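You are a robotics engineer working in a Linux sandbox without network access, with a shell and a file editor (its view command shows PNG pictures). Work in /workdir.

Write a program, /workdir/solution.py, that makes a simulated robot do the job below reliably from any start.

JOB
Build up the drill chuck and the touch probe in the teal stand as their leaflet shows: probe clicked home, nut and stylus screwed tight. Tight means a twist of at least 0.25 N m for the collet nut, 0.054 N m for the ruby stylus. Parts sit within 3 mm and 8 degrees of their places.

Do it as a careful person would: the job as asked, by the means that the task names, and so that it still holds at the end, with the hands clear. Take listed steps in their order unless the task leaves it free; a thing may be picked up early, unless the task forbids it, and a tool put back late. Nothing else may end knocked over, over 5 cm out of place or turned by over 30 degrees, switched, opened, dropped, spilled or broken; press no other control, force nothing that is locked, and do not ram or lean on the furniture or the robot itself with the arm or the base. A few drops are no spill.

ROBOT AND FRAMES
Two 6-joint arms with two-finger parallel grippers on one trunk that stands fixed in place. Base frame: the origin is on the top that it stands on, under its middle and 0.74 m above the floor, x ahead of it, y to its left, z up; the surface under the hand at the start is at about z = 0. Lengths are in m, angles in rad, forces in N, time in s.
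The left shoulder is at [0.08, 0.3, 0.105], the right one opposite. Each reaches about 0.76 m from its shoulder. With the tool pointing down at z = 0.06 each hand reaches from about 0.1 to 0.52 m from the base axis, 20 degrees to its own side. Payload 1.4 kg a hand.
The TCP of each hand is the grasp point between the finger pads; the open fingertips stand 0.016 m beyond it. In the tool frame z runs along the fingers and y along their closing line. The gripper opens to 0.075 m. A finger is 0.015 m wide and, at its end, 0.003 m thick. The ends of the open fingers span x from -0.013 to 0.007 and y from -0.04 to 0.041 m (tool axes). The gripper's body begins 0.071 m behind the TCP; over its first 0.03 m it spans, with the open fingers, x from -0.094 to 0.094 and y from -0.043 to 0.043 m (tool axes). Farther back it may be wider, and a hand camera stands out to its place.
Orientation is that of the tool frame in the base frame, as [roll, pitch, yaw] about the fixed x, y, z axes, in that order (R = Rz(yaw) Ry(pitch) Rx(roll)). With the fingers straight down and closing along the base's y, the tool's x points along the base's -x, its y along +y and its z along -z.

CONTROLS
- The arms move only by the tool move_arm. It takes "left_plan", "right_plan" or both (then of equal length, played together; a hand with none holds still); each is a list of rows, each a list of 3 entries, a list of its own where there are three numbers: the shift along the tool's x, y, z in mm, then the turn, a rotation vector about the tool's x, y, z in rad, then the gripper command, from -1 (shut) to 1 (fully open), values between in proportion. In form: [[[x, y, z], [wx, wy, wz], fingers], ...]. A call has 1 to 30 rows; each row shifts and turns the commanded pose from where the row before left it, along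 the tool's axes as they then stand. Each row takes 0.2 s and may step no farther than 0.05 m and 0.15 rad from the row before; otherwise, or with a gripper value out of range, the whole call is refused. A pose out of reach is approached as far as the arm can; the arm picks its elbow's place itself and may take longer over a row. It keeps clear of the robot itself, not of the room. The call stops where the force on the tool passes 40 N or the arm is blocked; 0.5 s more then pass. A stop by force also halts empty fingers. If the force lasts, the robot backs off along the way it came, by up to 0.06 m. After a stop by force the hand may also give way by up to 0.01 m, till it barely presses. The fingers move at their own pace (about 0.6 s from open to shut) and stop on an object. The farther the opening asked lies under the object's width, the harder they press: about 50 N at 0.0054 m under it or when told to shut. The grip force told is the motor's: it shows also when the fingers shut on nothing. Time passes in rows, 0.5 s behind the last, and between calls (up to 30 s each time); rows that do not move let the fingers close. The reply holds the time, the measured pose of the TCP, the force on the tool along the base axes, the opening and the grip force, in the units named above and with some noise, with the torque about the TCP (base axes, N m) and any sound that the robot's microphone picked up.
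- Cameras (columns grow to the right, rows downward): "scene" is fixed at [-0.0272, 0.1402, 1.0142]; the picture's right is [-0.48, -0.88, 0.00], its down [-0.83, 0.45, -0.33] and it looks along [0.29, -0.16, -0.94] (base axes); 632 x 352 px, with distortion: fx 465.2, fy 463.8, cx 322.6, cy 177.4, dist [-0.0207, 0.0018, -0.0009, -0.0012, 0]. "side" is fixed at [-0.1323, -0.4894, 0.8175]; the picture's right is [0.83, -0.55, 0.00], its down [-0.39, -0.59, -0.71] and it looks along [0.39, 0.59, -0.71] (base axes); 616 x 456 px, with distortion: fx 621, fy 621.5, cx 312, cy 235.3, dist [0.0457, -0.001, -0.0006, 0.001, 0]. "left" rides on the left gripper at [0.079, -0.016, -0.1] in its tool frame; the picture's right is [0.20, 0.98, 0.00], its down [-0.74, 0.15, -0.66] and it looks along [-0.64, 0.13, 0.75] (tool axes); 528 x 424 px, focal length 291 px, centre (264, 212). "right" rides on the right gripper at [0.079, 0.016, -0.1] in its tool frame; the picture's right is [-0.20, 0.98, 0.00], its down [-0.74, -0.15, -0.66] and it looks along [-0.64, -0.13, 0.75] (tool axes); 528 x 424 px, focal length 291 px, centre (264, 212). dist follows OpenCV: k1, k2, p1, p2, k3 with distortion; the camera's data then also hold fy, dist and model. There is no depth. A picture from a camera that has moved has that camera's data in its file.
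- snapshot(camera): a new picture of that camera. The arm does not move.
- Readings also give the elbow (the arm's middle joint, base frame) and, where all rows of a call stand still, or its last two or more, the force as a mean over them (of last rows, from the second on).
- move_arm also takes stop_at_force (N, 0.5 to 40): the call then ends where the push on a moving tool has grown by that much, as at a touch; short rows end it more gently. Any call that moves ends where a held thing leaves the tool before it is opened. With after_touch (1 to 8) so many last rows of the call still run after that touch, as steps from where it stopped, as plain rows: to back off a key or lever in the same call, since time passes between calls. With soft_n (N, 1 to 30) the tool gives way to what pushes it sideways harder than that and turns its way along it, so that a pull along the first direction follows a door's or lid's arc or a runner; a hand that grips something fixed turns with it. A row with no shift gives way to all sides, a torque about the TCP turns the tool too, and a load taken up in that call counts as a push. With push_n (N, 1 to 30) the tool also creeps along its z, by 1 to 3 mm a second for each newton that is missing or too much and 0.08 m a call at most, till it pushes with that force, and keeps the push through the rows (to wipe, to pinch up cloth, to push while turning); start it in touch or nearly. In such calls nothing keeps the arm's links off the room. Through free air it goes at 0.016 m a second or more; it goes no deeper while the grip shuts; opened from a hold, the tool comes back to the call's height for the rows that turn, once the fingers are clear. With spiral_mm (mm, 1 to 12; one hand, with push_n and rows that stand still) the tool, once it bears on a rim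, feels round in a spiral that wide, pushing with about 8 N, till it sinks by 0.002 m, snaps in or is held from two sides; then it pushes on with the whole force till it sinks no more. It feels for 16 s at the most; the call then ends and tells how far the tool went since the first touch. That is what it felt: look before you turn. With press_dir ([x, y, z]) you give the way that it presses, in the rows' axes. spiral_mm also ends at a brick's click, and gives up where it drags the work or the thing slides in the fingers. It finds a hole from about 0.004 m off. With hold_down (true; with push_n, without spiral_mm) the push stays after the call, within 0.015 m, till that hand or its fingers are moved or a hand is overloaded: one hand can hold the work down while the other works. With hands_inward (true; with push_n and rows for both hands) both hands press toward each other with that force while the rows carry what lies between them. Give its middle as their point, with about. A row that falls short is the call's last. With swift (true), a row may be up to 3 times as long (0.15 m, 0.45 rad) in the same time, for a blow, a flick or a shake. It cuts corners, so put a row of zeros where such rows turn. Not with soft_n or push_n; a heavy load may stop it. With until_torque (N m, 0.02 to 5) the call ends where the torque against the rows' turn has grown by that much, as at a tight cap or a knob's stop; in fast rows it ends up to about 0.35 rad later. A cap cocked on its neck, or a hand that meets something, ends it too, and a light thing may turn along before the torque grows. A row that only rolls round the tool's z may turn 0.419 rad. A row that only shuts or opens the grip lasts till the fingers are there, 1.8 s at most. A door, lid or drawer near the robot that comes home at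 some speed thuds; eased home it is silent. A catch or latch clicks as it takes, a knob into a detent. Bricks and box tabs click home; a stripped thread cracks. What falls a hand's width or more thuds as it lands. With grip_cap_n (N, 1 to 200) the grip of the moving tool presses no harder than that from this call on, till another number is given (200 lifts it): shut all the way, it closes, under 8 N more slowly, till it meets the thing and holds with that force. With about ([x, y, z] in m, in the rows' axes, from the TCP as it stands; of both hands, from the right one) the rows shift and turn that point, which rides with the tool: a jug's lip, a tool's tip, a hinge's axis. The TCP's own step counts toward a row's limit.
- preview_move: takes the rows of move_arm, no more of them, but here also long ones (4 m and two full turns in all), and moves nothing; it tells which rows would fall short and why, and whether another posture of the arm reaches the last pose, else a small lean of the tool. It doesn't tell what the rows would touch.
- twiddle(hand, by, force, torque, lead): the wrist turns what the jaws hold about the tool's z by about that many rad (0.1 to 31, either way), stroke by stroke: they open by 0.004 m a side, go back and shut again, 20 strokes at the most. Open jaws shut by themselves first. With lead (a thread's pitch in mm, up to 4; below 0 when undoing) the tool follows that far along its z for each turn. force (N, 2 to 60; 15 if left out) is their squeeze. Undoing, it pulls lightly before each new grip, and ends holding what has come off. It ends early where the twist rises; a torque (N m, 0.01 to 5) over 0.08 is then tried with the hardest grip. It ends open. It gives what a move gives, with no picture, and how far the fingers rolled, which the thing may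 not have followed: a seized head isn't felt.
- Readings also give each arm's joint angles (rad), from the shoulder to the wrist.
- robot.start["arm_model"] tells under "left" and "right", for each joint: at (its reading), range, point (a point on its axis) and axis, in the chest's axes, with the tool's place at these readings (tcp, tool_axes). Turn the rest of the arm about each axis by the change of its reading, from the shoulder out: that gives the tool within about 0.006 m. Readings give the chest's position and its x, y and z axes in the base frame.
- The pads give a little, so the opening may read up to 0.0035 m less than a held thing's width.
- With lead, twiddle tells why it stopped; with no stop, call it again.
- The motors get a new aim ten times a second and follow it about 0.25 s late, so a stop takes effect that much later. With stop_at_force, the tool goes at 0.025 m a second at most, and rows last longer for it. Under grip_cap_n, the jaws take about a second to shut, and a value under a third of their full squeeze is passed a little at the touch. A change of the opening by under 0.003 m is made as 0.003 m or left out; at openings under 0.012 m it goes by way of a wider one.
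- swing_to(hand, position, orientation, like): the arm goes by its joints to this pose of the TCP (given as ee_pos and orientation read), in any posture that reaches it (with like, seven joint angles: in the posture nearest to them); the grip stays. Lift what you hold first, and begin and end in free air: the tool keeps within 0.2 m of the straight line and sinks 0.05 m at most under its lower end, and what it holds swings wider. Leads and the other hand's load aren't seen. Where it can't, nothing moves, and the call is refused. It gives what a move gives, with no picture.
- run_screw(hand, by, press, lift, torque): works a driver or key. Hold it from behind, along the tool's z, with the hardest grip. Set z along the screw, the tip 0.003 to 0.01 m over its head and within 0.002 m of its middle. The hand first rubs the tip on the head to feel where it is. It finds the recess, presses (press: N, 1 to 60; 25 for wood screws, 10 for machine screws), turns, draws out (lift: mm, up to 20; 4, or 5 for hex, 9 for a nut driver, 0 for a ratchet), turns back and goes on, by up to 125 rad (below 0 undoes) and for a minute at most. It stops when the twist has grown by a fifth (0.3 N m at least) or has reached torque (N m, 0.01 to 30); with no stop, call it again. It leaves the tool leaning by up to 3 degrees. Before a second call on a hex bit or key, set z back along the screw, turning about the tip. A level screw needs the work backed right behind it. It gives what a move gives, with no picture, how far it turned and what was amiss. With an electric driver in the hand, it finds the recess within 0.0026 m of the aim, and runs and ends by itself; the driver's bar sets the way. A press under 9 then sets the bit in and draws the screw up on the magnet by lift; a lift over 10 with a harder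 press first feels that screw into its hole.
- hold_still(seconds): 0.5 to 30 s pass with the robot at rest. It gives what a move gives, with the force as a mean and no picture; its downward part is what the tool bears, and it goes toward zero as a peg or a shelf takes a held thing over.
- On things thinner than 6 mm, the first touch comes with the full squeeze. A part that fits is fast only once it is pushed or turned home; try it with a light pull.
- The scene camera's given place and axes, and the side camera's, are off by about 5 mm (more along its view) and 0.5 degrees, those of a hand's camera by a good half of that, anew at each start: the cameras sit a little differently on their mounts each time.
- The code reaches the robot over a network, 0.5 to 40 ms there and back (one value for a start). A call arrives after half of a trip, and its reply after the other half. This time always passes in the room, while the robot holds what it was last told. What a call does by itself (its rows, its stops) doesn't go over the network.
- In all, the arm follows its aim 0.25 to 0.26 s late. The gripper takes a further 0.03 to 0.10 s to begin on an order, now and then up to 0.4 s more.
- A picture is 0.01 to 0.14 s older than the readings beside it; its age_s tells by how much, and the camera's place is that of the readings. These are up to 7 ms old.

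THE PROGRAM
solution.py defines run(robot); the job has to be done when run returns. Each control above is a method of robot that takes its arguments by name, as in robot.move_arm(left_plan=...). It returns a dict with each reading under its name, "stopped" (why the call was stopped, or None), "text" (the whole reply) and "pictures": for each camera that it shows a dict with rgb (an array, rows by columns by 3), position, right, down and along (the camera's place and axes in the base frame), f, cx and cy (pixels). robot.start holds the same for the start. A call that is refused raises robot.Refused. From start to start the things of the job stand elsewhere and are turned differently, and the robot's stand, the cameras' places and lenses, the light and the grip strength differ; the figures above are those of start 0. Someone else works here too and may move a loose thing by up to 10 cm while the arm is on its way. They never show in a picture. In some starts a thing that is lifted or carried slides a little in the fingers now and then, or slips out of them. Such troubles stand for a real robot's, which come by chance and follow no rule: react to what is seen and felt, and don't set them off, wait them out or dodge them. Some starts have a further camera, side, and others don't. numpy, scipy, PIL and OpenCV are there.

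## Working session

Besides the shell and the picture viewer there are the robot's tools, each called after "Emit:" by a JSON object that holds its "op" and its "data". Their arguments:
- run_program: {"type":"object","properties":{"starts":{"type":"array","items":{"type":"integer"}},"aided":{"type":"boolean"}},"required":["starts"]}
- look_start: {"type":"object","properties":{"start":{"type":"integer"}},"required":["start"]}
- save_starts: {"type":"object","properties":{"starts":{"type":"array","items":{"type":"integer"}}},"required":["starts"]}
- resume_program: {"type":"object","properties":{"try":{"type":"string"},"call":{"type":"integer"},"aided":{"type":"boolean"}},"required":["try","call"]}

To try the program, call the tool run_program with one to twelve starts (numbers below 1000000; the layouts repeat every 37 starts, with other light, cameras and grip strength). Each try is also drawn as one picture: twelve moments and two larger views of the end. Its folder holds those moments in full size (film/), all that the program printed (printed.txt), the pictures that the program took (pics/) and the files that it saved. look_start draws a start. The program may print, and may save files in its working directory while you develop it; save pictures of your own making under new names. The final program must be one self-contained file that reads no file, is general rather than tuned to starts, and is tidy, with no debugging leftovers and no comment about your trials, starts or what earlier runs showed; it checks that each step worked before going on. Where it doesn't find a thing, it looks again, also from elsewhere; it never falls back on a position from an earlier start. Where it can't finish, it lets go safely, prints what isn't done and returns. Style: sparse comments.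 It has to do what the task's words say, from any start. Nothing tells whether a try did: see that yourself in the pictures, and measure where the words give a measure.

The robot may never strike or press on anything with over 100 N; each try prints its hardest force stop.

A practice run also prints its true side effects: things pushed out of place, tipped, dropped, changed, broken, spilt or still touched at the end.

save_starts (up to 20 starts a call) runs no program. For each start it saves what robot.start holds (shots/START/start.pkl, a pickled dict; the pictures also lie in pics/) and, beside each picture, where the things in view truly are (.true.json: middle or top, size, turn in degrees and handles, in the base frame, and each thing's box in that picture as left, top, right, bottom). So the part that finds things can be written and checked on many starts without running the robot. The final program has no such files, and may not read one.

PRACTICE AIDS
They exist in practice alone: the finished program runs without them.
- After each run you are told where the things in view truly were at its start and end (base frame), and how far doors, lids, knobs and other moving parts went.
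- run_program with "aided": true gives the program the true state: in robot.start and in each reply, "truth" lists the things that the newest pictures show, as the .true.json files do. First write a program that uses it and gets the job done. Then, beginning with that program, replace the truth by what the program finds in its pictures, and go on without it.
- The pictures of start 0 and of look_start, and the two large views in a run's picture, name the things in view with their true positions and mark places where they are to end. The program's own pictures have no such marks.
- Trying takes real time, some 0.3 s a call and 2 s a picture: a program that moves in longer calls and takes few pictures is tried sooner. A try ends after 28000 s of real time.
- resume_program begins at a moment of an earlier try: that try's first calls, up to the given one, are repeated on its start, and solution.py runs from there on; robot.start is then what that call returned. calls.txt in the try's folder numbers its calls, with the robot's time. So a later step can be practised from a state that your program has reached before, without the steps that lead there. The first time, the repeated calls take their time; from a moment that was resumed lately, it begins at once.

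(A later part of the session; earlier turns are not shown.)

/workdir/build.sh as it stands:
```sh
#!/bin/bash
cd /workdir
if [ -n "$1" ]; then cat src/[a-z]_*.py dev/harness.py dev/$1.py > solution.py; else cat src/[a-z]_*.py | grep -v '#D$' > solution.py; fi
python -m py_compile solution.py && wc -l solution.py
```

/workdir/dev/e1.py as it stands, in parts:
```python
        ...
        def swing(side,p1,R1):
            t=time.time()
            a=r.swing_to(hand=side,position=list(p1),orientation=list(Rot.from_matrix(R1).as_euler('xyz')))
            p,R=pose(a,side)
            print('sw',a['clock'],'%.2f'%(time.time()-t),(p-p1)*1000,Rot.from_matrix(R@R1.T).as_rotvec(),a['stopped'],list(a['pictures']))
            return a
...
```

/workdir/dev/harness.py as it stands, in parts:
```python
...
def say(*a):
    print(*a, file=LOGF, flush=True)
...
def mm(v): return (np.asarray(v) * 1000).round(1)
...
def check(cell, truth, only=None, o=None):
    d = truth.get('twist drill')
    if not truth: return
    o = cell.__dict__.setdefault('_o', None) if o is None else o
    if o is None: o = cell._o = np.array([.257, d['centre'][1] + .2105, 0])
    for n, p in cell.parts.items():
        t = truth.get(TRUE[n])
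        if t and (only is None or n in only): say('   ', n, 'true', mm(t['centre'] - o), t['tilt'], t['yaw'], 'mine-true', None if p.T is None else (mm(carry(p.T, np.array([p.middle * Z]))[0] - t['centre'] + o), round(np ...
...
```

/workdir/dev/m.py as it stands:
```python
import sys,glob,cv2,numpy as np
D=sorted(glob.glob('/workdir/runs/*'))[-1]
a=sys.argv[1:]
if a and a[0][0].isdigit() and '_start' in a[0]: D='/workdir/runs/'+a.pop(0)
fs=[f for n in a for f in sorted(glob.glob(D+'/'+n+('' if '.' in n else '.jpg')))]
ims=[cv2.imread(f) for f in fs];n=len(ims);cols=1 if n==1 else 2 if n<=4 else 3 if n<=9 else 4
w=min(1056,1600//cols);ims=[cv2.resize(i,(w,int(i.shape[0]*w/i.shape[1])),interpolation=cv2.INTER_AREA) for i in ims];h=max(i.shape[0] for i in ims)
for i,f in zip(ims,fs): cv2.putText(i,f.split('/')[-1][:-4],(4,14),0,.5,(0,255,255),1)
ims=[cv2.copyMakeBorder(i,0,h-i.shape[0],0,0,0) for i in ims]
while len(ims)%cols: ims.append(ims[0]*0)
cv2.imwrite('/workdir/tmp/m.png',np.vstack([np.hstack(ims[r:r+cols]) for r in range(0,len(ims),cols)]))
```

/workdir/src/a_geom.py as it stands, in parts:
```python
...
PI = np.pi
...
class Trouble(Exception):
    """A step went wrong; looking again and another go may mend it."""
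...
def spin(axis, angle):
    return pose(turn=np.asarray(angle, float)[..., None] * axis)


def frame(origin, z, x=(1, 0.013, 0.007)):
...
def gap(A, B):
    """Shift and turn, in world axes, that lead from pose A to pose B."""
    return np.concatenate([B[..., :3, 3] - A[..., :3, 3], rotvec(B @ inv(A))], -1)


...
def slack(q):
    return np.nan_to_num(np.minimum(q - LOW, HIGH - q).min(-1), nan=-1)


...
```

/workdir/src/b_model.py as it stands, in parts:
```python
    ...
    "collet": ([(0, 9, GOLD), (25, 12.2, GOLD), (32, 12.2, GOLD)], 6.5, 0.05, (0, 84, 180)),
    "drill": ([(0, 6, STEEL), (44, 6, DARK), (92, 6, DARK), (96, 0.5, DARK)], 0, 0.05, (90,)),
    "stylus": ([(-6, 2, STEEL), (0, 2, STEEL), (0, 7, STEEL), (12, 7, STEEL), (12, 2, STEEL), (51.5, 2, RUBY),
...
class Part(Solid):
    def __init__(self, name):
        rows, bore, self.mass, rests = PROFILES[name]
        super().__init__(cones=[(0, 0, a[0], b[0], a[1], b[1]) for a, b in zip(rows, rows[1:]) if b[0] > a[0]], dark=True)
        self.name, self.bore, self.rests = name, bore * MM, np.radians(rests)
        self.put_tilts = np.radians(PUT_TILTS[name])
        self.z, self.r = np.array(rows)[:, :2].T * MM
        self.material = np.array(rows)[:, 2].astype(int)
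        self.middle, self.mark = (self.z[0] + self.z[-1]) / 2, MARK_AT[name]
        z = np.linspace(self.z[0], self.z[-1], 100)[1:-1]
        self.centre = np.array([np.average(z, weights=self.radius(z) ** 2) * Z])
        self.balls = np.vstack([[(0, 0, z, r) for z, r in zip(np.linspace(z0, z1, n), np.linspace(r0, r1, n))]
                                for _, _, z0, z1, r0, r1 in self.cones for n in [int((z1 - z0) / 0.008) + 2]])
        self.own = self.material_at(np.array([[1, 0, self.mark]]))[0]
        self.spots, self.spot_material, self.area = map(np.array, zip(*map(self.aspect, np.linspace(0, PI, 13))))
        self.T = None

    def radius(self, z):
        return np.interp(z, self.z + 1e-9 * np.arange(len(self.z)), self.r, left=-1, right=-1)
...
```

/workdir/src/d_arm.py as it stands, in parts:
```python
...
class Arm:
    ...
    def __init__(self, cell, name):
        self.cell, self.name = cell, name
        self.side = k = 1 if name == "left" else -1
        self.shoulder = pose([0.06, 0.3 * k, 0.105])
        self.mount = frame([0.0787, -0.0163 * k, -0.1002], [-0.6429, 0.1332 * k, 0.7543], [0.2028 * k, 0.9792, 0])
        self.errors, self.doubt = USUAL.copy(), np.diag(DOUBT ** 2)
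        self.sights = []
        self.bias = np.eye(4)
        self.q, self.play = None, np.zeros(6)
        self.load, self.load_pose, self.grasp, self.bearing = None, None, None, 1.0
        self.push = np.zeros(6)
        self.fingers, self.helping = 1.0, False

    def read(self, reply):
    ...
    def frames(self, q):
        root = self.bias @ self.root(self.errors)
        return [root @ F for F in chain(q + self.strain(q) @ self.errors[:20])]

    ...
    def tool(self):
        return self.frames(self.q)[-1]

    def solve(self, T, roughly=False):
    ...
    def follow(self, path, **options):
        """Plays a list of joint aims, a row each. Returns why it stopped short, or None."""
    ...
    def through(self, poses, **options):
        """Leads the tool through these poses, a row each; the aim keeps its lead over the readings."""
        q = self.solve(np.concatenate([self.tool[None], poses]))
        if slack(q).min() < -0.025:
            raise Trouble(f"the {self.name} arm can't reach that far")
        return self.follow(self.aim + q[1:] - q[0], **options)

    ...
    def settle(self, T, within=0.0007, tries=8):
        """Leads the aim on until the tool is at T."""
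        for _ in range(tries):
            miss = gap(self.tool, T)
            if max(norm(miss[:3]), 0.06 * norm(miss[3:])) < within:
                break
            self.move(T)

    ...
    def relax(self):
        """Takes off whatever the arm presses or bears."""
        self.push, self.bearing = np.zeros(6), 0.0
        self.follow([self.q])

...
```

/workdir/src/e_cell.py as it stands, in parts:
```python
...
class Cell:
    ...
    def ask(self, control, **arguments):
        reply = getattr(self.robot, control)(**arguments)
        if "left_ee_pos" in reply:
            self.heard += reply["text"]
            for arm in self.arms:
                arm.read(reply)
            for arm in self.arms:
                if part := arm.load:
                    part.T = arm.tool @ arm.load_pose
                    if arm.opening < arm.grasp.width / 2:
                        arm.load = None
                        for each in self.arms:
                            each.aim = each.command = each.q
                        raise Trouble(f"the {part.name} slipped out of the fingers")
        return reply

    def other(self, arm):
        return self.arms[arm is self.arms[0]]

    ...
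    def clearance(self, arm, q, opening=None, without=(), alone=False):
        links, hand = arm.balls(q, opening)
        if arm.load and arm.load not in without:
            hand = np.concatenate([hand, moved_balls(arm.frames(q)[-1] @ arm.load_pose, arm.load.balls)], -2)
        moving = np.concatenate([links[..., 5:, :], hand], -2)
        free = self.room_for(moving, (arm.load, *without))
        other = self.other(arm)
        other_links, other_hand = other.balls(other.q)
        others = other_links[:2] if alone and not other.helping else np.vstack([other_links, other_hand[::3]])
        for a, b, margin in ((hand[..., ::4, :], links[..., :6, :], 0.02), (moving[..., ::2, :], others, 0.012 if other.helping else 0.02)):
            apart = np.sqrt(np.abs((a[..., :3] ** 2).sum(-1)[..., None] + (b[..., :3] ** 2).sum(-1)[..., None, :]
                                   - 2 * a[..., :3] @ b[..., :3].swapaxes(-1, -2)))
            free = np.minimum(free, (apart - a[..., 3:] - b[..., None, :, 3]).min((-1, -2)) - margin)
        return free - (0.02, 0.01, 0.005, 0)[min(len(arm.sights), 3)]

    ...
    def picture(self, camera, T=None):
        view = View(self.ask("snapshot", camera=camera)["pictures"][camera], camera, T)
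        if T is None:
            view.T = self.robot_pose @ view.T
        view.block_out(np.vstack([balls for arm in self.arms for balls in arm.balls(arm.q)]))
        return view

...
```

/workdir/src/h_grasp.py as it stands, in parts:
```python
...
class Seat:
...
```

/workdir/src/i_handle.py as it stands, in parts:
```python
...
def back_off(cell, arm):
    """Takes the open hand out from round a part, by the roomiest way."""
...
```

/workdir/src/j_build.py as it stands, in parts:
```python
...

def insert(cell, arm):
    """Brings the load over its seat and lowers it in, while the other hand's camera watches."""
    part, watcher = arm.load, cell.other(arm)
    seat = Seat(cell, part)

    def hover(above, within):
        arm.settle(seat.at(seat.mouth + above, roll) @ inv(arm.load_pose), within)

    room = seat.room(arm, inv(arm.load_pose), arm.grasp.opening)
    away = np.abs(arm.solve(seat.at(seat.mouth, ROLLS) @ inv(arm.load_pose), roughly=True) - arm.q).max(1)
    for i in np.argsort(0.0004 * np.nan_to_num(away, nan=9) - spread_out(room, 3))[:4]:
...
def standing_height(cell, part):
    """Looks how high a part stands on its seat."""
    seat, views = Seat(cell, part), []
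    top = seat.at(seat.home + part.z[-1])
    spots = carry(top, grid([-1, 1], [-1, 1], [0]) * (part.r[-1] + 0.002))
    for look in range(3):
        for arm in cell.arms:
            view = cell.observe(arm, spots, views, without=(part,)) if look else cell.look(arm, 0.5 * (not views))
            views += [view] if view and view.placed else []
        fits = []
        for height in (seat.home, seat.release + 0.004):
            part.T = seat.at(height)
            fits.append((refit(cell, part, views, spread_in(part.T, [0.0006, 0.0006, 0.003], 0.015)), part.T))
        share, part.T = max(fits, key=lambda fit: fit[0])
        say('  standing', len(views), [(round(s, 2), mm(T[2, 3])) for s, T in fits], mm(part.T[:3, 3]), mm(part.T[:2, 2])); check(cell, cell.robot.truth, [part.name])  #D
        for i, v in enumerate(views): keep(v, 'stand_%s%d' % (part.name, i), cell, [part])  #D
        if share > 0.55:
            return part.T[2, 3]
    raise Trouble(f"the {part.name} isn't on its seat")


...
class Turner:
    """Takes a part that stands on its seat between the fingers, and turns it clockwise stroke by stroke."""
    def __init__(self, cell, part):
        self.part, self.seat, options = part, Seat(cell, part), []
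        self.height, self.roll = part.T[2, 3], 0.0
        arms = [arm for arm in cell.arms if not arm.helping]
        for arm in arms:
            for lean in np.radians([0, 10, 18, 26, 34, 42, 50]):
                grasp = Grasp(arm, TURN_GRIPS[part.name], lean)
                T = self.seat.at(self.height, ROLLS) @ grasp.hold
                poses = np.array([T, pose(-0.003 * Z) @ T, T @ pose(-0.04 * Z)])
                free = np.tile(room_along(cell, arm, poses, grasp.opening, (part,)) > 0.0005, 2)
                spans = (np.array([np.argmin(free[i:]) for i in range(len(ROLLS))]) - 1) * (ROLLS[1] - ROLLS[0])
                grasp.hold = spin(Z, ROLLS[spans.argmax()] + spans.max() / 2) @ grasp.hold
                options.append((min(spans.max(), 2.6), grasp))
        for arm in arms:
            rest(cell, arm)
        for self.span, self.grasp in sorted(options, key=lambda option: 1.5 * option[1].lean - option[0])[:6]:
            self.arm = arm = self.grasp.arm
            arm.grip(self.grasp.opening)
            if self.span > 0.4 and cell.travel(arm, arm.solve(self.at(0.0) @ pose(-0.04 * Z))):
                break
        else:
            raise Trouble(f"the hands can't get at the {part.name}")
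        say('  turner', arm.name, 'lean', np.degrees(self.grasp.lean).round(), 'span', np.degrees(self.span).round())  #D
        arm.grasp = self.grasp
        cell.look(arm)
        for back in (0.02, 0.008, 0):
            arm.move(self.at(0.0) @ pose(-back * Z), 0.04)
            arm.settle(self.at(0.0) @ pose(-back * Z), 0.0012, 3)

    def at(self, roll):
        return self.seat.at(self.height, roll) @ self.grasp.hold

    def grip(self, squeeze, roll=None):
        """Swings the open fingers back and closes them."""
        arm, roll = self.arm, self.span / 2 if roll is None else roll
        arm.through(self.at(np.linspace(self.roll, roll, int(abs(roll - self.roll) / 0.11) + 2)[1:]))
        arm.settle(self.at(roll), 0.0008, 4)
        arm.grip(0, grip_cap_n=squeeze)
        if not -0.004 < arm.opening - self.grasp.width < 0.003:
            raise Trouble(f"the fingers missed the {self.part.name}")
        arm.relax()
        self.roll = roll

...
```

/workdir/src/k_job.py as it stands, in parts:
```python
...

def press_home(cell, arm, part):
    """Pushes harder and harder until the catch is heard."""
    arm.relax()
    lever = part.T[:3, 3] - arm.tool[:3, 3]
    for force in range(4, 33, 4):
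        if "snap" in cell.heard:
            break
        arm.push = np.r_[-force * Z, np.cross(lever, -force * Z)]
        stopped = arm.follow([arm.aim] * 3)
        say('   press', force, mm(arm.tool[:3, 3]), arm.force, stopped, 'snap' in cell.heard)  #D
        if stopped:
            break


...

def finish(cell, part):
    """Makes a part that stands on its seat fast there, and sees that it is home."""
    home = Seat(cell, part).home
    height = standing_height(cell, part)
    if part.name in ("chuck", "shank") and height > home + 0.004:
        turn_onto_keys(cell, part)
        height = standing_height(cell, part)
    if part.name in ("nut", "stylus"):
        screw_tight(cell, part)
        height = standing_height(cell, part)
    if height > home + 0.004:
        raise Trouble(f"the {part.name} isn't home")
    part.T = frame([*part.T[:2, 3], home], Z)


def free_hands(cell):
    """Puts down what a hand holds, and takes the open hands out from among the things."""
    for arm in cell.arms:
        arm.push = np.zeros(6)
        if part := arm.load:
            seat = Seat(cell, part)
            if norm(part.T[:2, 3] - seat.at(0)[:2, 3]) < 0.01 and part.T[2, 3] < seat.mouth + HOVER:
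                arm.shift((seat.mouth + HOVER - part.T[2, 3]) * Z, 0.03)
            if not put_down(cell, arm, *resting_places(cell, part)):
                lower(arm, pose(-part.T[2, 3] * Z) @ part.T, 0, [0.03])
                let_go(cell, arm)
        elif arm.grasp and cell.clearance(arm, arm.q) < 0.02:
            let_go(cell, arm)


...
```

```bash
cd /workdir && tail -22 runs/029_start0/dev.txt | cut -c1-130; echo; sed -n '95,140p' runs/029_start2/dev.txt | cut -c1-200; awk '/^stroke 0/,0' runs/029_start2/dev.txt | awk '/^stroke/{printf "\n%s %s: ",$2,$3;next} /roll/{for(i=1;i<=NF;i++){if($i=="axis")a=$(i+1); if($i=="yaw")y=$(i+1)-$(i+2)}; printf "%s/%d%s ",a,y,($NF=="CRACK"?"C":"")}'; grep -c . runs/029_start2/dev.txt; grep 'stylus true' runs/029_start2/dev.txt | tail -1
```

```text
      None roll -9.0 tz 0.26 axis 0.268 F [-0.7 -1.1 -1.2] lag6 -38.2 open 13.3 yaw -106.0 132.0 -91.0 
      None roll -15.0 tz 0.247 axis 0.252 F [-0.5 -0.7  0. ] lag6 -32.0 open 13.7 yaw -106.0 132.0 -91.0 
      None roll -22.0 tz 0.16 axis 0.175 F [-2.   0.6 -1.9] lag6 -30.4 open 13.9 yaw -106.0 132.0 -91.0 
      released roll -22.0 tz 0.023 axis 0.03 F [-0.8  0.3 -1. ] lag6 -2.3 open 23.9 yaw -106.0 132.0 -91.0 
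stroke 11 50
      None roll 19.0 tz 0.217 axis 0.227 F [ 0.  -1.7  0.5] lag6 -32.8 open 13.8 yaw -106.0 132.0 -91.0 
      None roll 12.0 tz 0.217 axis 0.229 F [-0.7 -2.1  0.9] lag6 -27.3 open 13.6 yaw -106.0 132.0 -91.0 
      None roll 5.0 tz 0.12 axis 0.126 F [ 0.1 -1.9  0. ] lag6 -20.6 open 13.3 yaw -106.0 132.0 -91.0 
      None roll -2.0 tz 0.173 axis 0.181 F [-1.3 -0.2  0.4] lag6 -23.6 open 13.0 yaw -106.0 132.0 -91.0 
      None roll -9.0 tz 0.44 axis 0.451 F [-2.2 -0.5 -0. ] lag6 -52.7 open 13.1 yaw -106.0 132.0 -91.0 
      None roll -15.0 tz 0.46 axis 0.471 F [-1.7 -1.2  0.2] lag6 -52.9 open 13.4 yaw -106.0 132.0 -91.0 
      None roll -22.0 tz 0.39 axis 0.399 F [-1.7 -0.8  0. ] lag6 -47.9 open 13.7 yaw -106.0 132.0 -91.0 
      released roll -22.0 tz 0.003 axis 0.005 F [-0.3  0.4 -0.7] lag6 -4.1 open 23.8 yaw -106.0 132.0 -91.0 
stroke 12 50
      None roll 19.0 tz 0.29 axis 0.305 F [-0.7 -2.   0.8] lag6 -34.4 open 13.8 yaw -106.0 132.0 -91.0 
      None roll 12.0 tz 0.207 axis 0.217 F [-1.6 -0.4 -0.9] lag6 -29.6 open 13.6 yaw -106.0 132.0 -91.0 
      None roll 5.0 tz 0.137 axis 0.142 F [ 0.2 -1.7  0.3] lag6 -27.9 open 13.2 yaw -106.0 132.0 -91.0 
      None roll -2.0 tz 0.197 axis 0.205 F [-1.1 -0.8 -0.6] lag6 -27.7 open 12.8 yaw -106.0 132.0 -91.0 
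      None roll -9.0 tz 0.453 axis 0.464 F [-2.  -0.1 -1.9] lag6 -56.5 open 13.1 yaw -106.0 132.0 -91.0 
      None roll -15.0 tz 0.43 axis 0.441 F [-1.8 -0.4 -1.9] lag6 -60.5 open 13.4 yaw -106.0 131.0 -91.0 
      None roll -22.0 tz 0.337 axis 0.348 F [-1.7 -0.1 -1.1] lag6 -45.9 open 13.7 yaw -106.0 131.0 -91.0 
      released roll -22.0 tz 0.013 axis 0.018 F [-0.8  0.6 -0.5] lag6 -3.4 open 23.8 yaw -106.0 131.0 -91.0 

  hold probe False 0.87 [-0.   0.  -0.1 -5.2 -3.2  0. ]
  host 0.75 [ 0.  -0.2 -0.  -0.6  0.7 -0. ]
  sight 2 0.87 [-0.7 -0.2 -0.  -2.3 -3.2  0. ]
    probe true [ -1.  -46.5 157. ] 1 104.0 mine-true (array([0.3, 0.1, 0.9]), 1)
  host 0.77 [-0.2  0.1 -0.1 -0.1 -0.6  0. ]
  sight 1 0.92 [-1.2  0.5 -0.4  2.7  3.9 -0. ]
    probe true [  0.  -47.5 147. ] 0 104.0 mine-true (array([-1.5,  0.9, -0. ]), 0)
  hover tcp [  0.6 -43.1 150.9] miss [ 0.3 -0.1 -0.9 -1.7  4.   1. ] lag [-5.  -1.4  4.  -9.6  5.9 -3.9] [ 0.2 -1.1 -0. ] F [ 0.2  0.4 -2.2] open 39.1
     low [ 0.6 -0.5 15.1] [-4.5  3.5] 3.0 [-3.8  0.3 -3.6]
     low [ 0.1  0.9 11.3] [-2.5 -1.1] 2.0 [-2.5  1.2 -4.4]
     low [-0.4 -0.5 10.9] [-2.8  2.8] 4.5 [ 1.6 -0.2  1.9]
  height 126.9
   press 4 [ -0.6 -42.6 144.9] [-0.2 -2.   2.4] None False
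   press 8 [ -1.1 -42.4 142.7] [ 1.2 -3.1  1.8] None False
   press 12 [ -2.1 -42.  140.1] [ 2.  -4.3  6.6] None False
   press 16 [ -2.2 -41.8 139.2] [ 0.5 -5.5 10.8] None False
   press 20 [ -2.4 -41.7 138.3] [ 1.9 -4.3 14.8] None False
   press 24 [  0.4 -46.  141.1] [0.4 2.1 3.6] stopped in row 3 (left hand): the arm was blocked; the commanded pose is now the measured one True
  standing 1 [(np.float64(0.94), np.float64(115.5)), (np.float64(0.94), np.float64(115.5))] [ -0.9 -46.8 115.5] [-0.8 -2.8]
    probe true [  0.  -47.5 132. ] 0 104.0 mine-true (array([-0.9,  0.6, -0. ]), 0)
  turner left lean 18.0 span 130.0
probe turn, squeeze 0
      0 roll 17.0 tz 0.023 axis 0.024 F [-0.  -0.1  0.5] lag6 -6.4 open 49.9 yaw -90.0 104.0 -91.0 
      1 roll 11.0 tz 0.043 axis 0.046 F [ 0.3 -0.7  0.1] lag6 -5.5 open 49.9 yaw -90.0 104.0 -91.0 
      2 roll 6.0 tz 0.0 axis 0.001 F [-0.6  0.  -0.1] lag6 -12.5 open 49.9 yaw -90.0 104.0 -91.0 
      3 roll 0.0 tz 0.033 axis 0.032 F [-0.4  0.6 -1.1] lag6 -10.2 open 49.9 yaw -90.0 104.0 -91.0 
      4 roll -6.0 tz 0.023 axis 0.024 F [-0.4  0.1 -0.2] lag6 -10.1 open 49.9 yaw -90.0 104.0 -91.0 
      5 roll -11.0 tz 0.01 axis 0.011 F [ 0.8 -1.2  0.1] lag6 -12.7 open 49.9 yaw -90.0 104.0 -91.0 
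      6 roll -17.0 tz 0.027 axis 0.027 F [-0.4  0.9 -0.6] lag6 -10.1 open 49.9 yaw -90.0 104.0 -91.0 
probe turn, squeeze 12
      0 roll 17.0 tz 0.11 axis 0.115 F [ 0.7 -1.4  1.2] lag6 -26.4 open 39.8 yaw -90.0 100.0 -92.0 
      1 roll 11.0 tz 0.113 axis 0.118 F [ 0.3 -1.8  1. ] lag6 -19.6 open 39.8 yaw -90.0 94.0 -92.0 
      2 roll 6.0 tz 0.117 axis 0.116 F [-0.8  0.9 -1. ] lag6 -20.9 open 39.8 yaw -90.0 88.0 -92.0 
      3 roll 0.0 tz 0.113 axis 0.114 F [-0.6  0.5 -0.6] lag6 -20.3 open 39.8 yaw -90.0 83.0 -92.0 
      4 roll -6.0 tz 0.11 axis 0.113 F [-0.9  0.2  0.1] lag6 -18.6 open 39.8 yaw -90.0 77.0 -92.0 
      5 roll -11.0 tz 0.107 axis 0.11 F [-1.  -0.1 -0.2] lag6 -23.8 open 39.8 yaw -90.0 71.0 -92.0 
      6 roll -17.0 tz 0.113 axis 0.114 F [-0.  -0.3 -0.3] lag6 -20.9 open 39.8 yaw -90.0 65.0 -92.0 
  take stylus left at 8.0 lean 15.0 room 2.7 True 0.62 [ 0.1  0.4 -0.   0.4 -0.5  0. ]
  at tcp [   2.8 -204.9   40.1] miss [-0.6 -0.1 -0.8  1.1  0.5  0.8] lag [ -3.5  -0.4  19.6 -14.3   6.2  -1.1] [-1.1  1.1 -4.9] F [-0.6  0.2  1.2] open 25.7
  shut tcp [   2.5 -204.9   39.8] miss [-0.3 -0.1 -0.5 -1.   0.4  2.8] lag [ -2.6  -2.3  21.9 -16.7   5.8   0.9] [-0.8  1.1 -4.6] F [0.6 1.5 0. ] open 13.9
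  hold stylus True 0.85 [ -0.6   1.1   0.7 -40.7   5.4  -0.7]
  hold stylus True 0.89 [-0.6  0.6  0.  16.6  8.2  0. ]
  host 0.9 [ 1.  -0.9 -0.4 -2.5  0.9 -0. ]
  sight 3 0.85 [ 0.9 -1.5 -1.3 14.5 15.2  0.2]
    stylus true [  0.  -49.5 203. ] 2 -80.0 mine-true (array([0.5, 0.4, 0.8]), 2)
  host 0.91 [ 0.3 -0.1 -0.1 -1.  -0.3  0. ]

0 12: 0.052/9 0.031/2 0.044/-4 0.039/-11 0.053/-18 0.054/-24 0.053/-31 0.028/-30 
1 12: 0.038/-36 0.048/-43 0.031/-50 0.048/-56 0.048/-63 0.046/-69 0.036/-76 -0.003/-76 
2 12: 0.029/-82 0.058/-89 0.045/-96 0.065/-102 0.042/-109 0.044/-116 0.051/-121 0.017/-121 
3 12: 0.062/-124 0.036/-124 0.025/-124 0.056/-129 0.1/-134 0.102/-139 0.09/-145 0.024/-145 
4 12: 0.154/-145 0.095/-145 0.072/-145 0.067/-145 0.053/-145 0.022/-145 0.1/-145 -0.001/-145 
5 12: 0.112/-145 0.107/-145 0.041/-145 0.078/-145 0.039/-145 0.022/-145 0.119/-145 0.002/-145 
6 12: 0.132/-145 0.097/-145 0.096/-145 0.066/-145 0.062/-145 0.041/-145 0.104/-145 -0.008/-145 
7 20: 0.168/-146 0.131/-146 0.1/-146 0.095/-146 0.053/-145 0.036/-145 0.084/-146 0.009/-145 
8 20: 0.128/-146 0.128/-146 0.114/-146 0.089/-146 0.043/-146 -0.005/-145 0.132/-146 0.011/-146 
9 30: 0.283/-146 0.268/-146 0.205/-146 0.146/-146 0.083/-146 0.031/-146 0.149/-146 -0.001/-146 
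10 30: 0.253/-146 0.198/-146 0.186/-146 0.129/-146 0.109/-146 0.03/-146 0.12/-146 0.004/-146 
11 50: 0.332/-146 0.428/-146 0.355/-146 0.313/-146 0.167/-146 0.086/-146 0.233/-146 0.025/-145 
12 50: 0.348/-145 0.412/-145 0.365/-145 0.292/-145 0.18/-145 0.104/-145 0.244/-145 0.028/-145 282
    stylus true [  0.  -47.5 189. ] 0 -80.0 mine-true (array([0.4, 0.5, 0.7]), 0)
```

```bash
cd /workdir && python - <<'E'
p='src/e_cell.py';s=open(p).read()
s=s.replace("others = other_links[:2] if alone and not other.helping else","others = other_links[:2] if alone else")
s=s.replace("""        for a, b, margin in ((hand[..., ::4, :], links[..., :6, :], 0.02), (moving[..., ::2, :], others, 0.012 if other.helping else 0.02)):""","""        for a, b in ((hand[..., ::4, :], links[..., :6, :]), (moving[..., ::2, :], others)):""")
s=s.replace(".min((-1, -2)) - margin)",".min((-1, -2)) - 0.02)")
s=s.replace("""            self.heard += reply["text"]\n""","""            self.heard += "".join(line for line in reply["text"].splitlines() if "heard" in line)\n""")
open(p,'w').write(s)
p='src/d_arm.py';s=open(p).read()
s=s.replace("        self.fingers, self.helping = 1.0, False\n","        self.fingers = 1.0\n");open(p,'w').write(s)
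p='src/b_model.py';s=open(p).read()
s=s.replace("""        self.T = None

    def radius""","""        self.T, self.turned = None, 0.0

    def radius""");open(p,'w').write(s)
p='src/j_build.py';s=open(p).read()
s=s.replace("""        arms = [arm for arm in cell.arms if not arm.helping]
        for arm in arms:
""","""        for arm in cell.arms:
""").replace("        for arm in arms:\n","        for arm in cell.arms:\n")
s=s[:s.index("    def grip(self, squeeze, roll=None):")]+'''    def swing(self, roll):
        self.arm.through(self.at(np.linspace(self.roll, roll, int(abs(roll - self.roll) / 0.11) + 2)[1:]))
        self.arm.settle(self.at(roll), 0.0008, 4)
        self.roll = roll

    def grip(self, squeeze, stroke):
        """Swings the open fingers back for a stroke of this size and closes them."""
        self.swing(min(stroke, self.span) / 2)
        self.arm.grip(0, grip_cap_n=squeeze)
        if not -0.004 < self.arm.opening - self.grasp.width < 0.003:
            raise Trouble(f"the fingers missed the {self.part.name}")
        self.arm.relax()

    def turn(self, angle, push=0.0, **options):
        """Turns on, as far as the span goes, and pushes down meanwhile. Returns how far, and why it stopped if it did."""
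        arm, axis, start = self.arm, self.seat.at(self.height), self.arm.tool
        angle = min(angle, self.roll + self.span / 2)
        arm.push = push_at(arm, axis, push)
        aims = axis @ spin(Z, np.linspace(0, -angle, int(angle / 0.09) + 2)[1:]) @ inv(axis) @ arm.frames(arm.aim)[-1]
        q = arm.solve(aims)
        stopped = arm.follow(q[slack(q) > -0.02], **options) if slack(q[0]) > -0.02 else None
        turned = -gap(start, arm.tool)[5]
        self.roll -= turned if stopped else angle
        return turned, stopped

    def torque(self):
        lever = self.arm.tool[:3, 3] - self.seat.at(self.height)[:3, 3]
        return self.arm.torque[2] + np.cross(lever, self.arm.force)[2]

    def strain(self, most):
        """Turns on in small steps, until the torque is that high. Returns the torque that lasts."""
        readings = []
        for _ in range(9):
            self.turn(0.04)
            readings.append(self.torque())
            if readings[-1] > most:
                readings = []
                break
        for _ in range(4):
            self.seat.cell.ask("hold_still", seconds=0.5)
            readings.append(self.torque())
        say('      strain', np.round(readings, 2), mm(self.arm.opening))  #D
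        return np.mean(readings[-9:])

    def twist(self, squeeze, most):
        """The twist that the part takes: what a short stroke needs beyond the same stroke with open fingers."""
        self.swing(0.2)
        friction = self.strain(most)
        self.grip(squeeze, 0.4)
        twist = self.strain(most) - friction
        self.release()
        return twist

    def release(self):
        self.arm.relax()
        self.arm.grip(self.grasp.opening)

    def leave(self):
        self.swing(0.0)
        back_off(self.seat.cell, self.arm)


def turn_onto_keys(cell, part):
    """Turns a holder that stands on the socket's keys until its slots drop over them."""
    turner, turned, sunk = Turner(cell, part), 0, False
    while turned < 1.2 * PI and not sunk:
        turner.grip(20, turner.span)
        start = turner.arm.tool[2, 3]
        while turner.roll > 0.02 - turner.span / 2 and not sunk:
            turned += max(turner.turn(0.45, 9)[0], 0.1)
            sunk = turner.arm.tool[2, 3] < start - 0.004
            say('    keys', np.degrees(turned).round(), mm(turner.arm.tool[2, 3] - start), np.round(turner.torque(), 2))  #D
        turner.release()
    turner.leave()


def push_at(arm, T, force):
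    """The wrench at the TCP that pushes straight down at the place T."""
    return np.r_[-force * Z, np.cross(T[:3, 3] - arm.tool[:3, 3], -force * Z)]


def press(cell, arm, part, most):
    """Pushes a gripped part down harder and harder, until its catch is heard."""
    arm.relax()
    for force in range(4, most + 1, 3):
        arm.push = push_at(arm, part.T, force)
        stopped = arm.follow([arm.aim] * 3)
        say('   press', force, mm(arm.tool[:3, 3]), arm.force, stopped, cell.heard)  #D
        if stopped or "snap" in cell.heard:
            break


def click_home(cell, part):
    turner = Turner(cell, part)
    turner.grip(200, 0)
    press(cell, turner.arm, part, 34)
    turner.release()
    turner.leave()


# For each thread: pitch, squeeze and push of the fingers, the twist that counts as tight here, and the one not to go beyond.
THREADS = {"nut": (0.0015, 35, 2, 0.35, 0.6), "stylus": (0.0007, 22, 1, 0.062, 0.3)}
THREAD_TURNS = 3.1 * 2 * PI


def screw_tight(cell, part):
    turner, (pitch, squeeze, push, tight, most) = Turner(cell, part), THREADS[part.name]
    twist, enough = 0, max(THREAD_TURNS, part.turned) + 3 * PI
    while twist < tight and part.turned < enough:
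        stroke = max(THREAD_TURNS + 0.1 - part.turned, 0.8)
        turner.grip(squeeze, stroke)
        angle, stopped = turner.turn(stroke, push, until_torque=0.7 * most)
        say('   stroke', np.degrees(part.turned + angle).round(), stopped, np.round(turner.torque(), 2), mm(turner.arm.opening), turner.arm.force)  #D
        turner.release()
        part.turned += max(angle, 0.5)
        turner.height = max(turner.seat.home, turner.height - pitch * angle / 2 / PI)
        if stopped or part.turned > THREAD_TURNS:
            twist = turner.twist(squeeze, most)
            say('   twist', twist.round(3), cell.heard); cell.picture(turner.arm.name); check(cell, cell.robot.truth, [part.name, 'probe', 'chuck'])  #D
    turner.leave()
    if twist < tight:
        raise Trouble(f"the {part.name} doesn't get tight")
'''
open(p,'w').write(s)
p='src/k_job.py';s=open(p).read()
s=s[:s.index("def press_home")]+s[s.index("def finish"):]
old=s[s.index("def finish"):s.index("def free_hands")]
new='''def finish(cell, part):
    """Makes a part that stands on its seat fast there, and sees that it is home."""
    home = Seat(cell, part).home
    height = standing_height(cell, part)
    if part.name in ("chuck", "shank") and height > home + 0.004:
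        turn_onto_keys(cell, part)
    elif part.name == "probe" and "snap" not in cell.heard:
        click_home(cell, part)
    elif part.name in THREADS:
        screw_tight(cell, part)
    elif height < home + 0.003:
        part.T = frame([*part.T[:2, 3], home], Z)
        return
    if standing_height(cell, part) > home + (0.0015 if part.name == "probe" and "snap" not in cell.heard else 0.003):
        raise Trouble(f"the {part.name} isn't home")
    part.T = frame([*part.T[:2, 3], home], Z)


'''
s=s.replace(old,new).replace("press_home(cell, arm, part)","press(cell, arm, part, 10)")
s=s.replace("""                insert(cell, arm)
""","""                insert(cell, arm)
                cell.heard, part.turned = "", 0.0
""")
open(p,'w').write(s)
E
awk '/===== drill/,/===== nut/' runs/027_start4/dev.txt | grep -v state | cut -c1-170 | tail -32; grep -A1 'standing' runs/027_start{7,19}/dev.txt | grep -B1 'drill true' | cut -c1-200; python dev/m.py 027_start4 '*stand_drill*'
```

```text
    drill true [  0.   45.5 199. ] 2 -80.0 mine-true (array([0.5, 0.5, 1.1]), 1)
  host 0.76 [-0.  -0.   0.1 -0.1 -0.  -0. ]
  sight 2 0.77 [-0.5  0.9  0.9  5.5  3.4 -0. ]
    drill true [  1.   47.5 190. ] 1 -79.0 mine-true (array([-0.3,  0.9,  1.9]), 1)
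  hover tcp [ -2.6  50.1 208.9] miss [ 0.1  0.1  0.1  0.1 -0.8 -2.5] lag [10.7 -4.1 -1.7 -6.1 -6.  -1.5] [2.2 0.7 2.3] F [ 2.3 -0.6  2.2] open 10.9
     low [-0.1  0.1 32.4] [-1.1  2.4] 2.3 [ 0.7 -0.9  0.6]
     low [ 0.4  0.6 28.9] [-2.8 -2.7] 1.6 [-0.1 -0.9  1.4]
     low [ 0.6  0.1 26. ] [-3.3 -3.3] 1.5 [ 3.7 -1.6  4.1]
     low [ 0.4  0.4 22.8] [-1.7 -4.4] 1.1 [ 0.  -0.5 -0.2]
     low [ 0.7  0.2 19.5] [-1.6 -4.5] 1.2 [ 0.8 -0.1 -0.6]
     low [ 0.9 -0.1 13.2] [-1.6 -1.9] 0 [ 1.  -1.3  1.8]
     low [0.8 0.5 7.1] [-0.1 -3.3] 0.3 [-0.3 -0.4 -0.3]
     low [1.  0.7 3. ] [ 0.8 -5.2] 0 [ 1.1 -1.6  0.4]
     low [0.6 0.7 0.6] [-1.4 -1.8] 0.4 [ 0.8 -1.1  0.6]
  height 109.6
  standing 2 [(np.float64(0.66), np.float64(114.5)), (np.float64(0.66), np.float64(114.6))] [  0.5  47.3 114.5] [-4.8  6.2]
    drill true [  0.   46.5 156. ] 0 -80.0 mine-true (array([0.2, 1.1, 6.5]), 0)
TROUBLE drill 565.2 the drill isn't home
 search drill [0.0005 0.0473 0.1145]
  leaflet [191.9  -8.8   0.9]
  leaflet [ 162.7 -425.8    1.1]
     fit drill [ -0.2  47.7 108.4] [ 0. -0.  1.] [  0.13   0.2    0.74 155.  ]
     fit drill [ -0.1  47.9 114. ] [ 0.   -0.01  1.  ] [  0.12   0.19   0.73 164.  ]
    probe true [  96.  -103.5   20. ] 90 64.0 mine-true (array([-0.4,  0.3, -0.6]), 90)
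    nut true [  -6.  -156.5   32. ] 0 -98.0 mine-true (array([ 0.5,  0.2, -0.4]), 0)
    drill true [  0.   46.5 156. ] 0 -80.0 mine-true (array([-0. ,  1.1,  0.4]), 0)
    stylus true [   4.  -210.5   47. ] 0 -90.0 mine-true (array([ 0.2, -0.6, -0.1]), 0)
  standing 0 [(0.0, np.float64(108.0)), (0.0, np.float64(113.0))] [  0.3  47.3 108. ] [0. 0.]
    drill true [  0.   46.5 156. ] 0 -80.0 mine-true (array([0.3, 0.8, 0. ]), 0)
  standing 2 [(np.float64(0.66), np.float64(108.4)), (np.float64(0.65), np.float64(114.6))] [  0.4  47.2 108.4] [-2.3  4.9]
    drill true [  0.   46.5 156. ] 0 -80.0 mine-true (array([0.3, 1. , 0.4]), 0)
===== nut 613.9 443 533
runs/027_start7/dev.txt:  standing 2 [(np.float64(0.67), np.float64(109.0)), (np.float64(0.67), np.float64(114.5))] [ -0.4  46.9 109. ] [-0.3  0. ]
runs/027_start7/dev.txt-    drill true [  0.   45.5 156. ] 0 -57.0 mine-true (array([-0.4,  1.4,  1. ]), 0)
--
runs/027_start19/dev.txt:  standing 2 [(np.float64(0.71), np.float64(108.5)), (np.float64(0.7), np.float64(114.7))] [ -0.2  48.  108.5] [ 0.5 -7.5]
runs/027_start19/dev.txt-    drill true [  0.   46.5 156. ] 0 -79.0 mine-true (array([-0.2,  1.1,  0.5]), 0)
```

View /workdir/tmp/m.png

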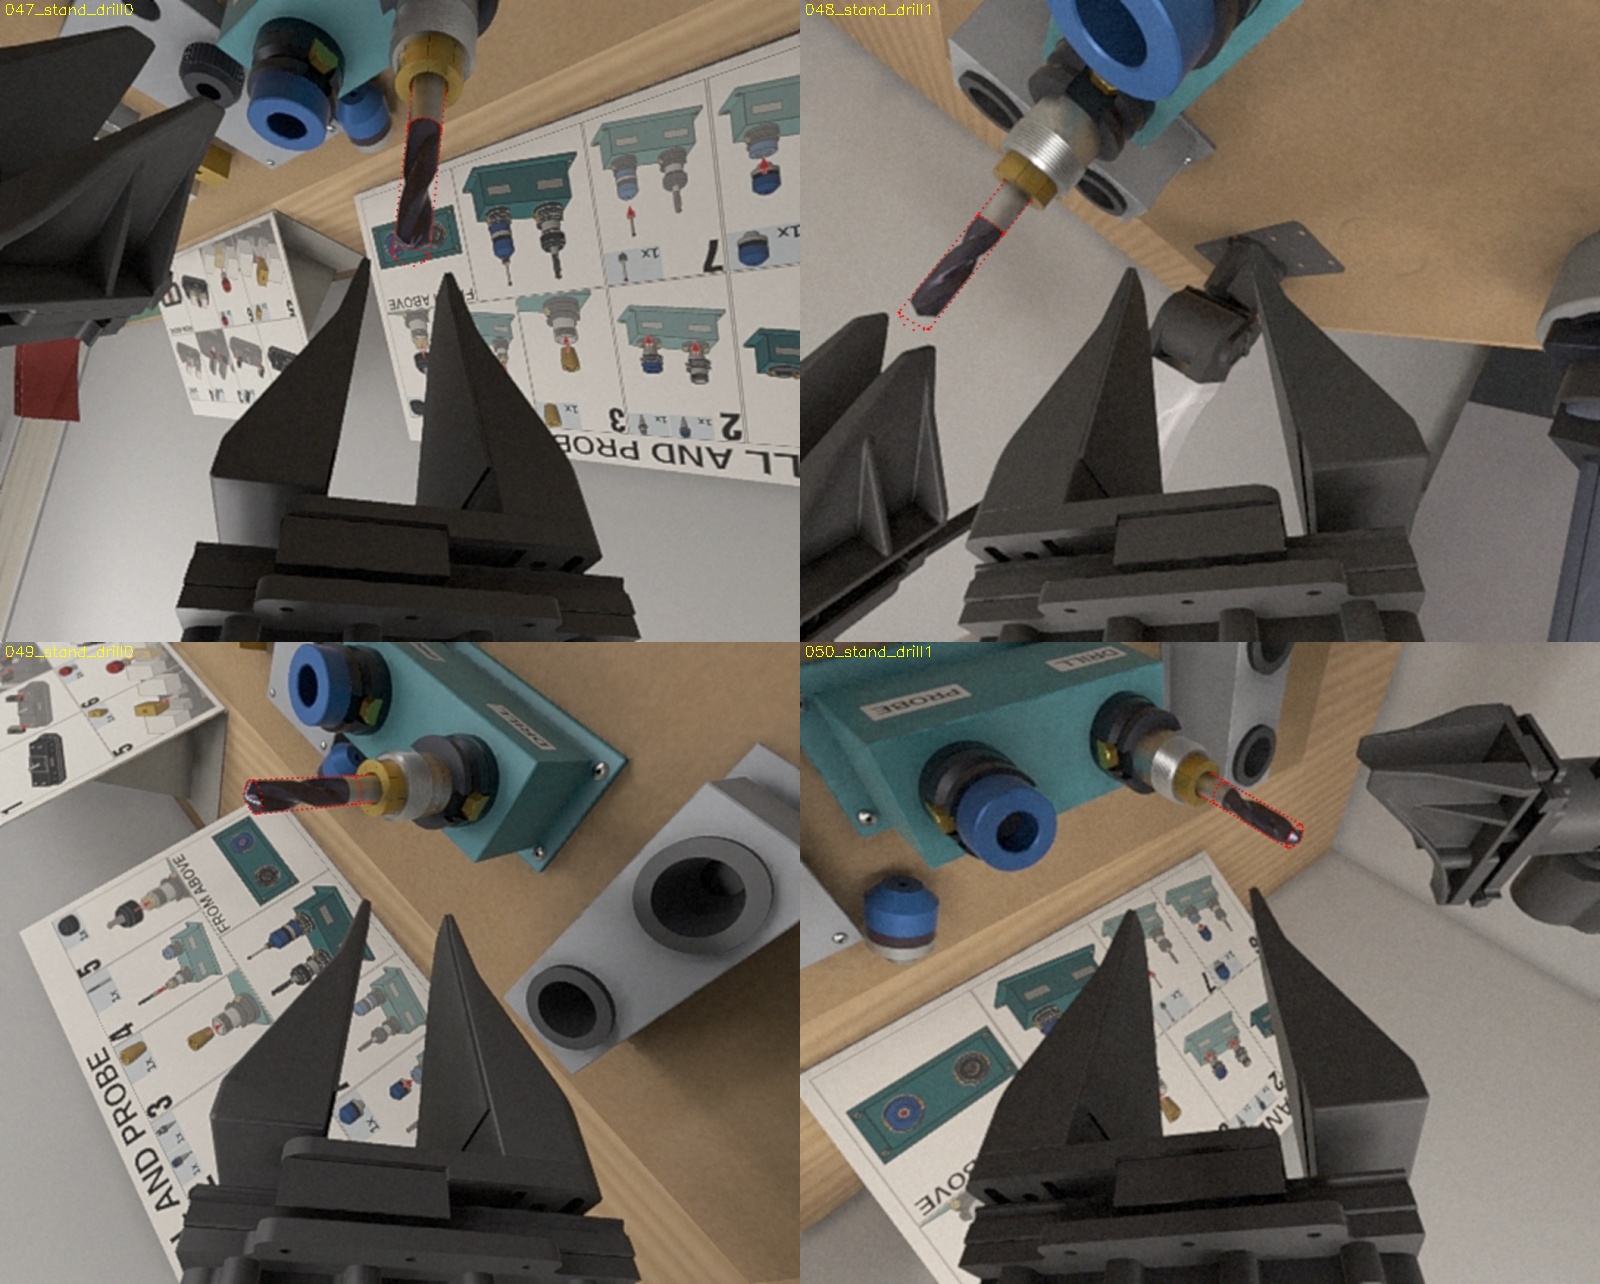

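```bash
cd /workdir && sed -i 's/(0, 6, STEEL), (44, 6, DARK), (92, 6, DARK)/(0, 6, STEEL), (50, 6, DARK), (92, 6, DARK)/' src/b_model.py && ./build.sh x0
```

```text
1999 solution.py
```

Emit:
{"op": "run_program", "data": {"starts": [10,20,9,13], "aided": true}}

```text
start 10: the program ran to its end; ended at 1318 s after 895 calls; force stops 0; side effects: none; picture: runs/030_start10/film.png
truly, at the start (base frame, m): collet chuck middle [0.3, 0.302, 0.022], turned 2.0 degrees; gold collet middle [0.36, 0.163, 0.016], turned 112.0 degrees; twist drill middle [0.199, -0.14, 0.052], turned -90.0 degrees; probe shank middle [0.156, 0.136, 0.02], turned 155.0 degrees; collet nut middle [0.26, -0.083, 0.032], turned -85.0 degrees; touch probe middle [0.368, 0.089, 0.02], turned 44.0 degrees; ruby stylus middle [0.261, -0.14, 0.047], turned -90.0 degrees; aluminium billet middle [0.301, -0.3, 0.018], turned -2.0 degrees; brass wedge middle [0.303, -0.219, 0.016], turned -87.0 degrees; leaflet middle [0.514, -0.48, 0.133], turned -90.0 degrees; fixed jaw middle [0.21, -0.302, 0.011], turned -92.0 degrees; sliding jaw middle [0.21, -0.238, 0.011], turned -92.0 degrees; leaflet middle [0.529, 0.095, 0.133], turned -89.0 degrees
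truly, at the end (base frame, m): collet chuck middle [0.257, 0.117, 0.071], turned -92.0 degrees; gold collet middle [0.257, 0.117, 0.124], turned 118.0 degrees; twist drill middle [0.257, 0.117, 0.156], turned -100.0 degrees; probe shank middle [0.257, 0.023, 0.064], turned -92.0 degrees; collet nut middle [0.257, 0.117, 0.133], turned -99.0 degrees; touch probe middle [0.257, 0.023, 0.132], turned 171.0 degrees; ruby stylus middle [0.257, 0.023, 0.187], turned -77.0 degrees; fixed jaw middle [0.21, -0.302, 0.011], turned -92.0 degrees; aluminium billet middle [0.301, -0.3, 0.018], turned -2.0 degrees; sliding jaw middle [0.21, -0.238, 0.011], turned -92.0 degrees; brass wedge middle [0.303, -0.219, 0.016], turned -87.0 degrees; fixed jaw middle [0.21, -0.658, 0.011], turned 92.0 degrees; leaflet middle [0.514, -0.48, 0.133], turned -90.0 degrees; aluminium billet middle [0.301, -0.66, 0.018], turned 2.0 degrees; sliding jaw middle [0.21, -0.722, 0.011], turned 92.0 degrees

start 20: the program ran to its end; ended at 1852 s after 1282 calls; force stops 1, the hardest at 40 N; side effects: none; picture: runs/030_start20/film.png
truly, at the start (base frame, m): collet chuck middle [0.329, 0.303, 0.022], turned -171.0 degrees; gold collet middle [0.314, -0.022, 0.016], turned 59.0 degrees; twist drill middle [0.199, -0.14, 0.052], turned -90.0 degrees; probe shank middle [0.141, 0.238, 0.018], turned -19.0 degrees; collet nut middle [0.258, -0.075, 0.032], turned -92.0 degrees; touch probe middle [0.327, 0.052, 0.02], turned 143.0 degrees; ruby stylus middle [0.261, -0.14, 0.047], turned -90.0 degrees; aluminium billet middle [0.301, -0.3, 0.018], turned -2.0 degrees; brass wedge middle [0.303, -0.219, 0.016], turned -87.0 degrees; leaflet middle [0.514, -0.48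, 0.133], turned -90.0 degrees; fixed jaw middle [0.21, -0.302, 0.011], turned -92.0 degrees; sliding jaw middle [0.21, -0.238, 0.011], turned -92.0 degrees; leaflet middle [0.518, 0.074, 0.133], turned -92.0 degrees; aluminium billet middle [0.301, -0.66, 0.018], turned 2.0 degrees; fixed jaw middle [0.21, -0.658, 0.011], turned 92.0 degrees
truly, at the end (base frame, m): collet chuck middle [0.257, 0.117, 0.071], turned -92.0 degrees; gold collet middle [0.257, 0.117, 0.124], turned 30.0 degrees; twist drill middle [0.257, 0.117, 0.156], turned -72.0 degrees; probe shank middle [0.257, 0.023, 0.064], turned 88.0 degrees; collet nut middle [0.257, 0.117, 0.133], turned -118.0 degrees; touch probe middle [0.257, 0.023, 0.132], turned 150.0 degrees; ruby stylus middle [0.257, 0.023, 0.187], turned -17.0 degrees; fixed jaw middle [0.21, -0.302, 0.011], turned -92.0 degrees; aluminium billet middle [0.301, -0.3, 0.018], turned -2.0 degrees; sliding jaw middle [0.21, -0.238, 0.011], turned -92.0 degrees; brass wedge middle [0.303, -0.219, 0.016], turned -87.0 degrees; fixed jaw middle [0.21, -0.658, 0.011], turned 92.0 degrees; leaflet middle [0.514, -0.48, 0.133], turned -90.0 degrees; aluminium billet middle [0.301, -0.66, 0.018], turned 2.0 degrees; sliding jaw middle [0.21, -0.722, 0.011], turned 92.0 degrees
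T: the shank slipped out of the fingers
T: the left arm was stopped on its way: out of reach
T: the stylus isn't on its seat

start 9: the program ran to its end; ended at 843 s after 454 calls; force stops 0; side effects: none; picture: runs/030_start9/film.png
truly, at the start (base frame, m): collet chuck middle [0.359, -0.082, 0.022], turned 121.0 degrees; gold collet middle [0.121, -0.082, 0.016], turned 37.0 degrees; twist drill middle [0.199, -0.24, 0.052], turned -90.0 degrees; probe shank middle [0.15, 0.166, 0.02], turned 66.0 degrees; collet nut middle [0.262, -0.186, 0.032], turned -96.0 degrees; touch probe middle [0.304, 0.081, 0.02], turned -130.0 degrees; ruby stylus middle [0.261, -0.24, 0.047], turned -90.0 degrees; brass wedge middle [0.303, -0.319, 0.016], turned -87.0 degrees; aluminium billet middle [0.301, -0.4, 0.018], turned -2.0 degrees; sliding jaw middle [0.21, -0.338, 0.011], turned -92.0 degrees; fixed jaw middle [0.21, -0.402, 0.011], turned -92.0 degrees; leaflet middle [0.522, 0.015, 0.133], turned -90.0 degrees; leaflet middle [0.514, -0.58, 0.133], turned -90.0 degrees
truly, at the end (base frame, m): collet chuck middle [0.257, 0.017, 0.071], turned -92.0 degrees; gold collet middle [0.121, -0.082, 0.016], turned 37.0 degrees; twist drill middle [0.199, -0.24, 0.052], turned -90.0 degrees; probe shank middle [0.147, 0.163, 0.017], turned 65.0 degrees; collet nut middle [0.262, -0.186, 0.032], turned -96.0 degrees; touch probe middle [0.304, 0.081, 0.02], turned -130.0 degrees; ruby stylus middle [0.261, -0.24, 0.047], turned -90.0 degrees; fixed jaw middle [0.21, -0.402, 0.011], turned -92.0 degrees; aluminium billet middle [0.301, -0.4, 0.018], turned -2.0 degrees; sliding jaw middle [0.21, -0.338, 0.011], turned -92.0 degrees;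 brass wedge middle [0.303, -0.319, 0.016], turned -87.0 degrees; leaflet middle [0.514, -0.58, 0.133], turned -90.0 degrees; fixed jaw middle [0.21, -0.758, 0.011], turned 92.0 degrees; aluminium billet middle [0.301, -0.76, 0.018], turned 2.0 degrees
T: the chuck isn't home
T: the fingers missed the shank
T: the fingers missed the shank
T: the fingers missed the shank
T: the fingers missed the shank
T: the fingers missed the shank
T: the fingers missed the shank
T: the fingers missed the shank
T: the fingers missed the shank
Stopped because the fingers missed the shank. Not built in: shank, collet, drill, nut, probe, stylus.

start 13: the program ran to its end; ended at 1582 s after 1103 calls; force stops 0; side effects: none; picture: runs/030_start13/film.png
truly, at the start (base frame, m): collet chuck middle [0.348, 0.373, 0.022], turned -112.0 degrees; gold collet middle [0.167, 0.28, 0.016], turned 145.0 degrees; twist drill middle [0.199, 0.06, 0.052], turned -90.0 degrees; probe shank middle [0.194, 0.537, 0.02], turned -130.0 degrees; collet nut middle [0.246, 0.111, 0.032], turned -108.0 degrees; touch probe middle [0.087, 0.142, 0.02], turned -56.0 degrees; ruby stylus middle [0.261, 0.06, 0.047], turned -90.0 degrees; leaflet middle [0.514, -0.28, 0.133], turned -90.0 degrees; leaflet middle [0.518, 0.25, 0.133], turned -92.0 degrees; aluminium billet middle [0.301, -0.46, 0.018], turned 2.0 degrees; aluminium billet middle [0.301, -0.1, 0.018], turned -2.0 degrees; fixed jaw middle [0.21, -0.102, 0.011], turned -92.0 degrees; brass wedge middle [0.303, -0.019, 0.016], turned -87.0 degrees; sliding jaw middle [0.21, -0.038, 0.011], turned -92.0 degrees
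truly, at the end (base frame, m): collet chuck middle [0.257, 0.317, 0.071], turned -92.0 degrees; gold collet middle [0.257, 0.317, 0.124], turned 95.0 degrees; twist drill middle [0.257, 0.317, 0.156], turned -49.0 degrees; probe shank middle [0.257, 0.223, 0.064], turned 88.0 degrees; collet nut middle [0.257, 0.317, 0.133], turned -101.0 degrees; touch probe middle [0.257, 0.223, 0.132], turned -131.0 degrees; ruby stylus middle [0.257, 0.223, 0.187], turned -112.0 degrees; leaflet middle [0.518, 0.25, 0.133], turned -92.0 degrees; leaflet middle [0.514, -0.28, 0.133], turned -90.0 degrees
T: the shank slipped out of the fingers
T: the collet isn't where it was
```

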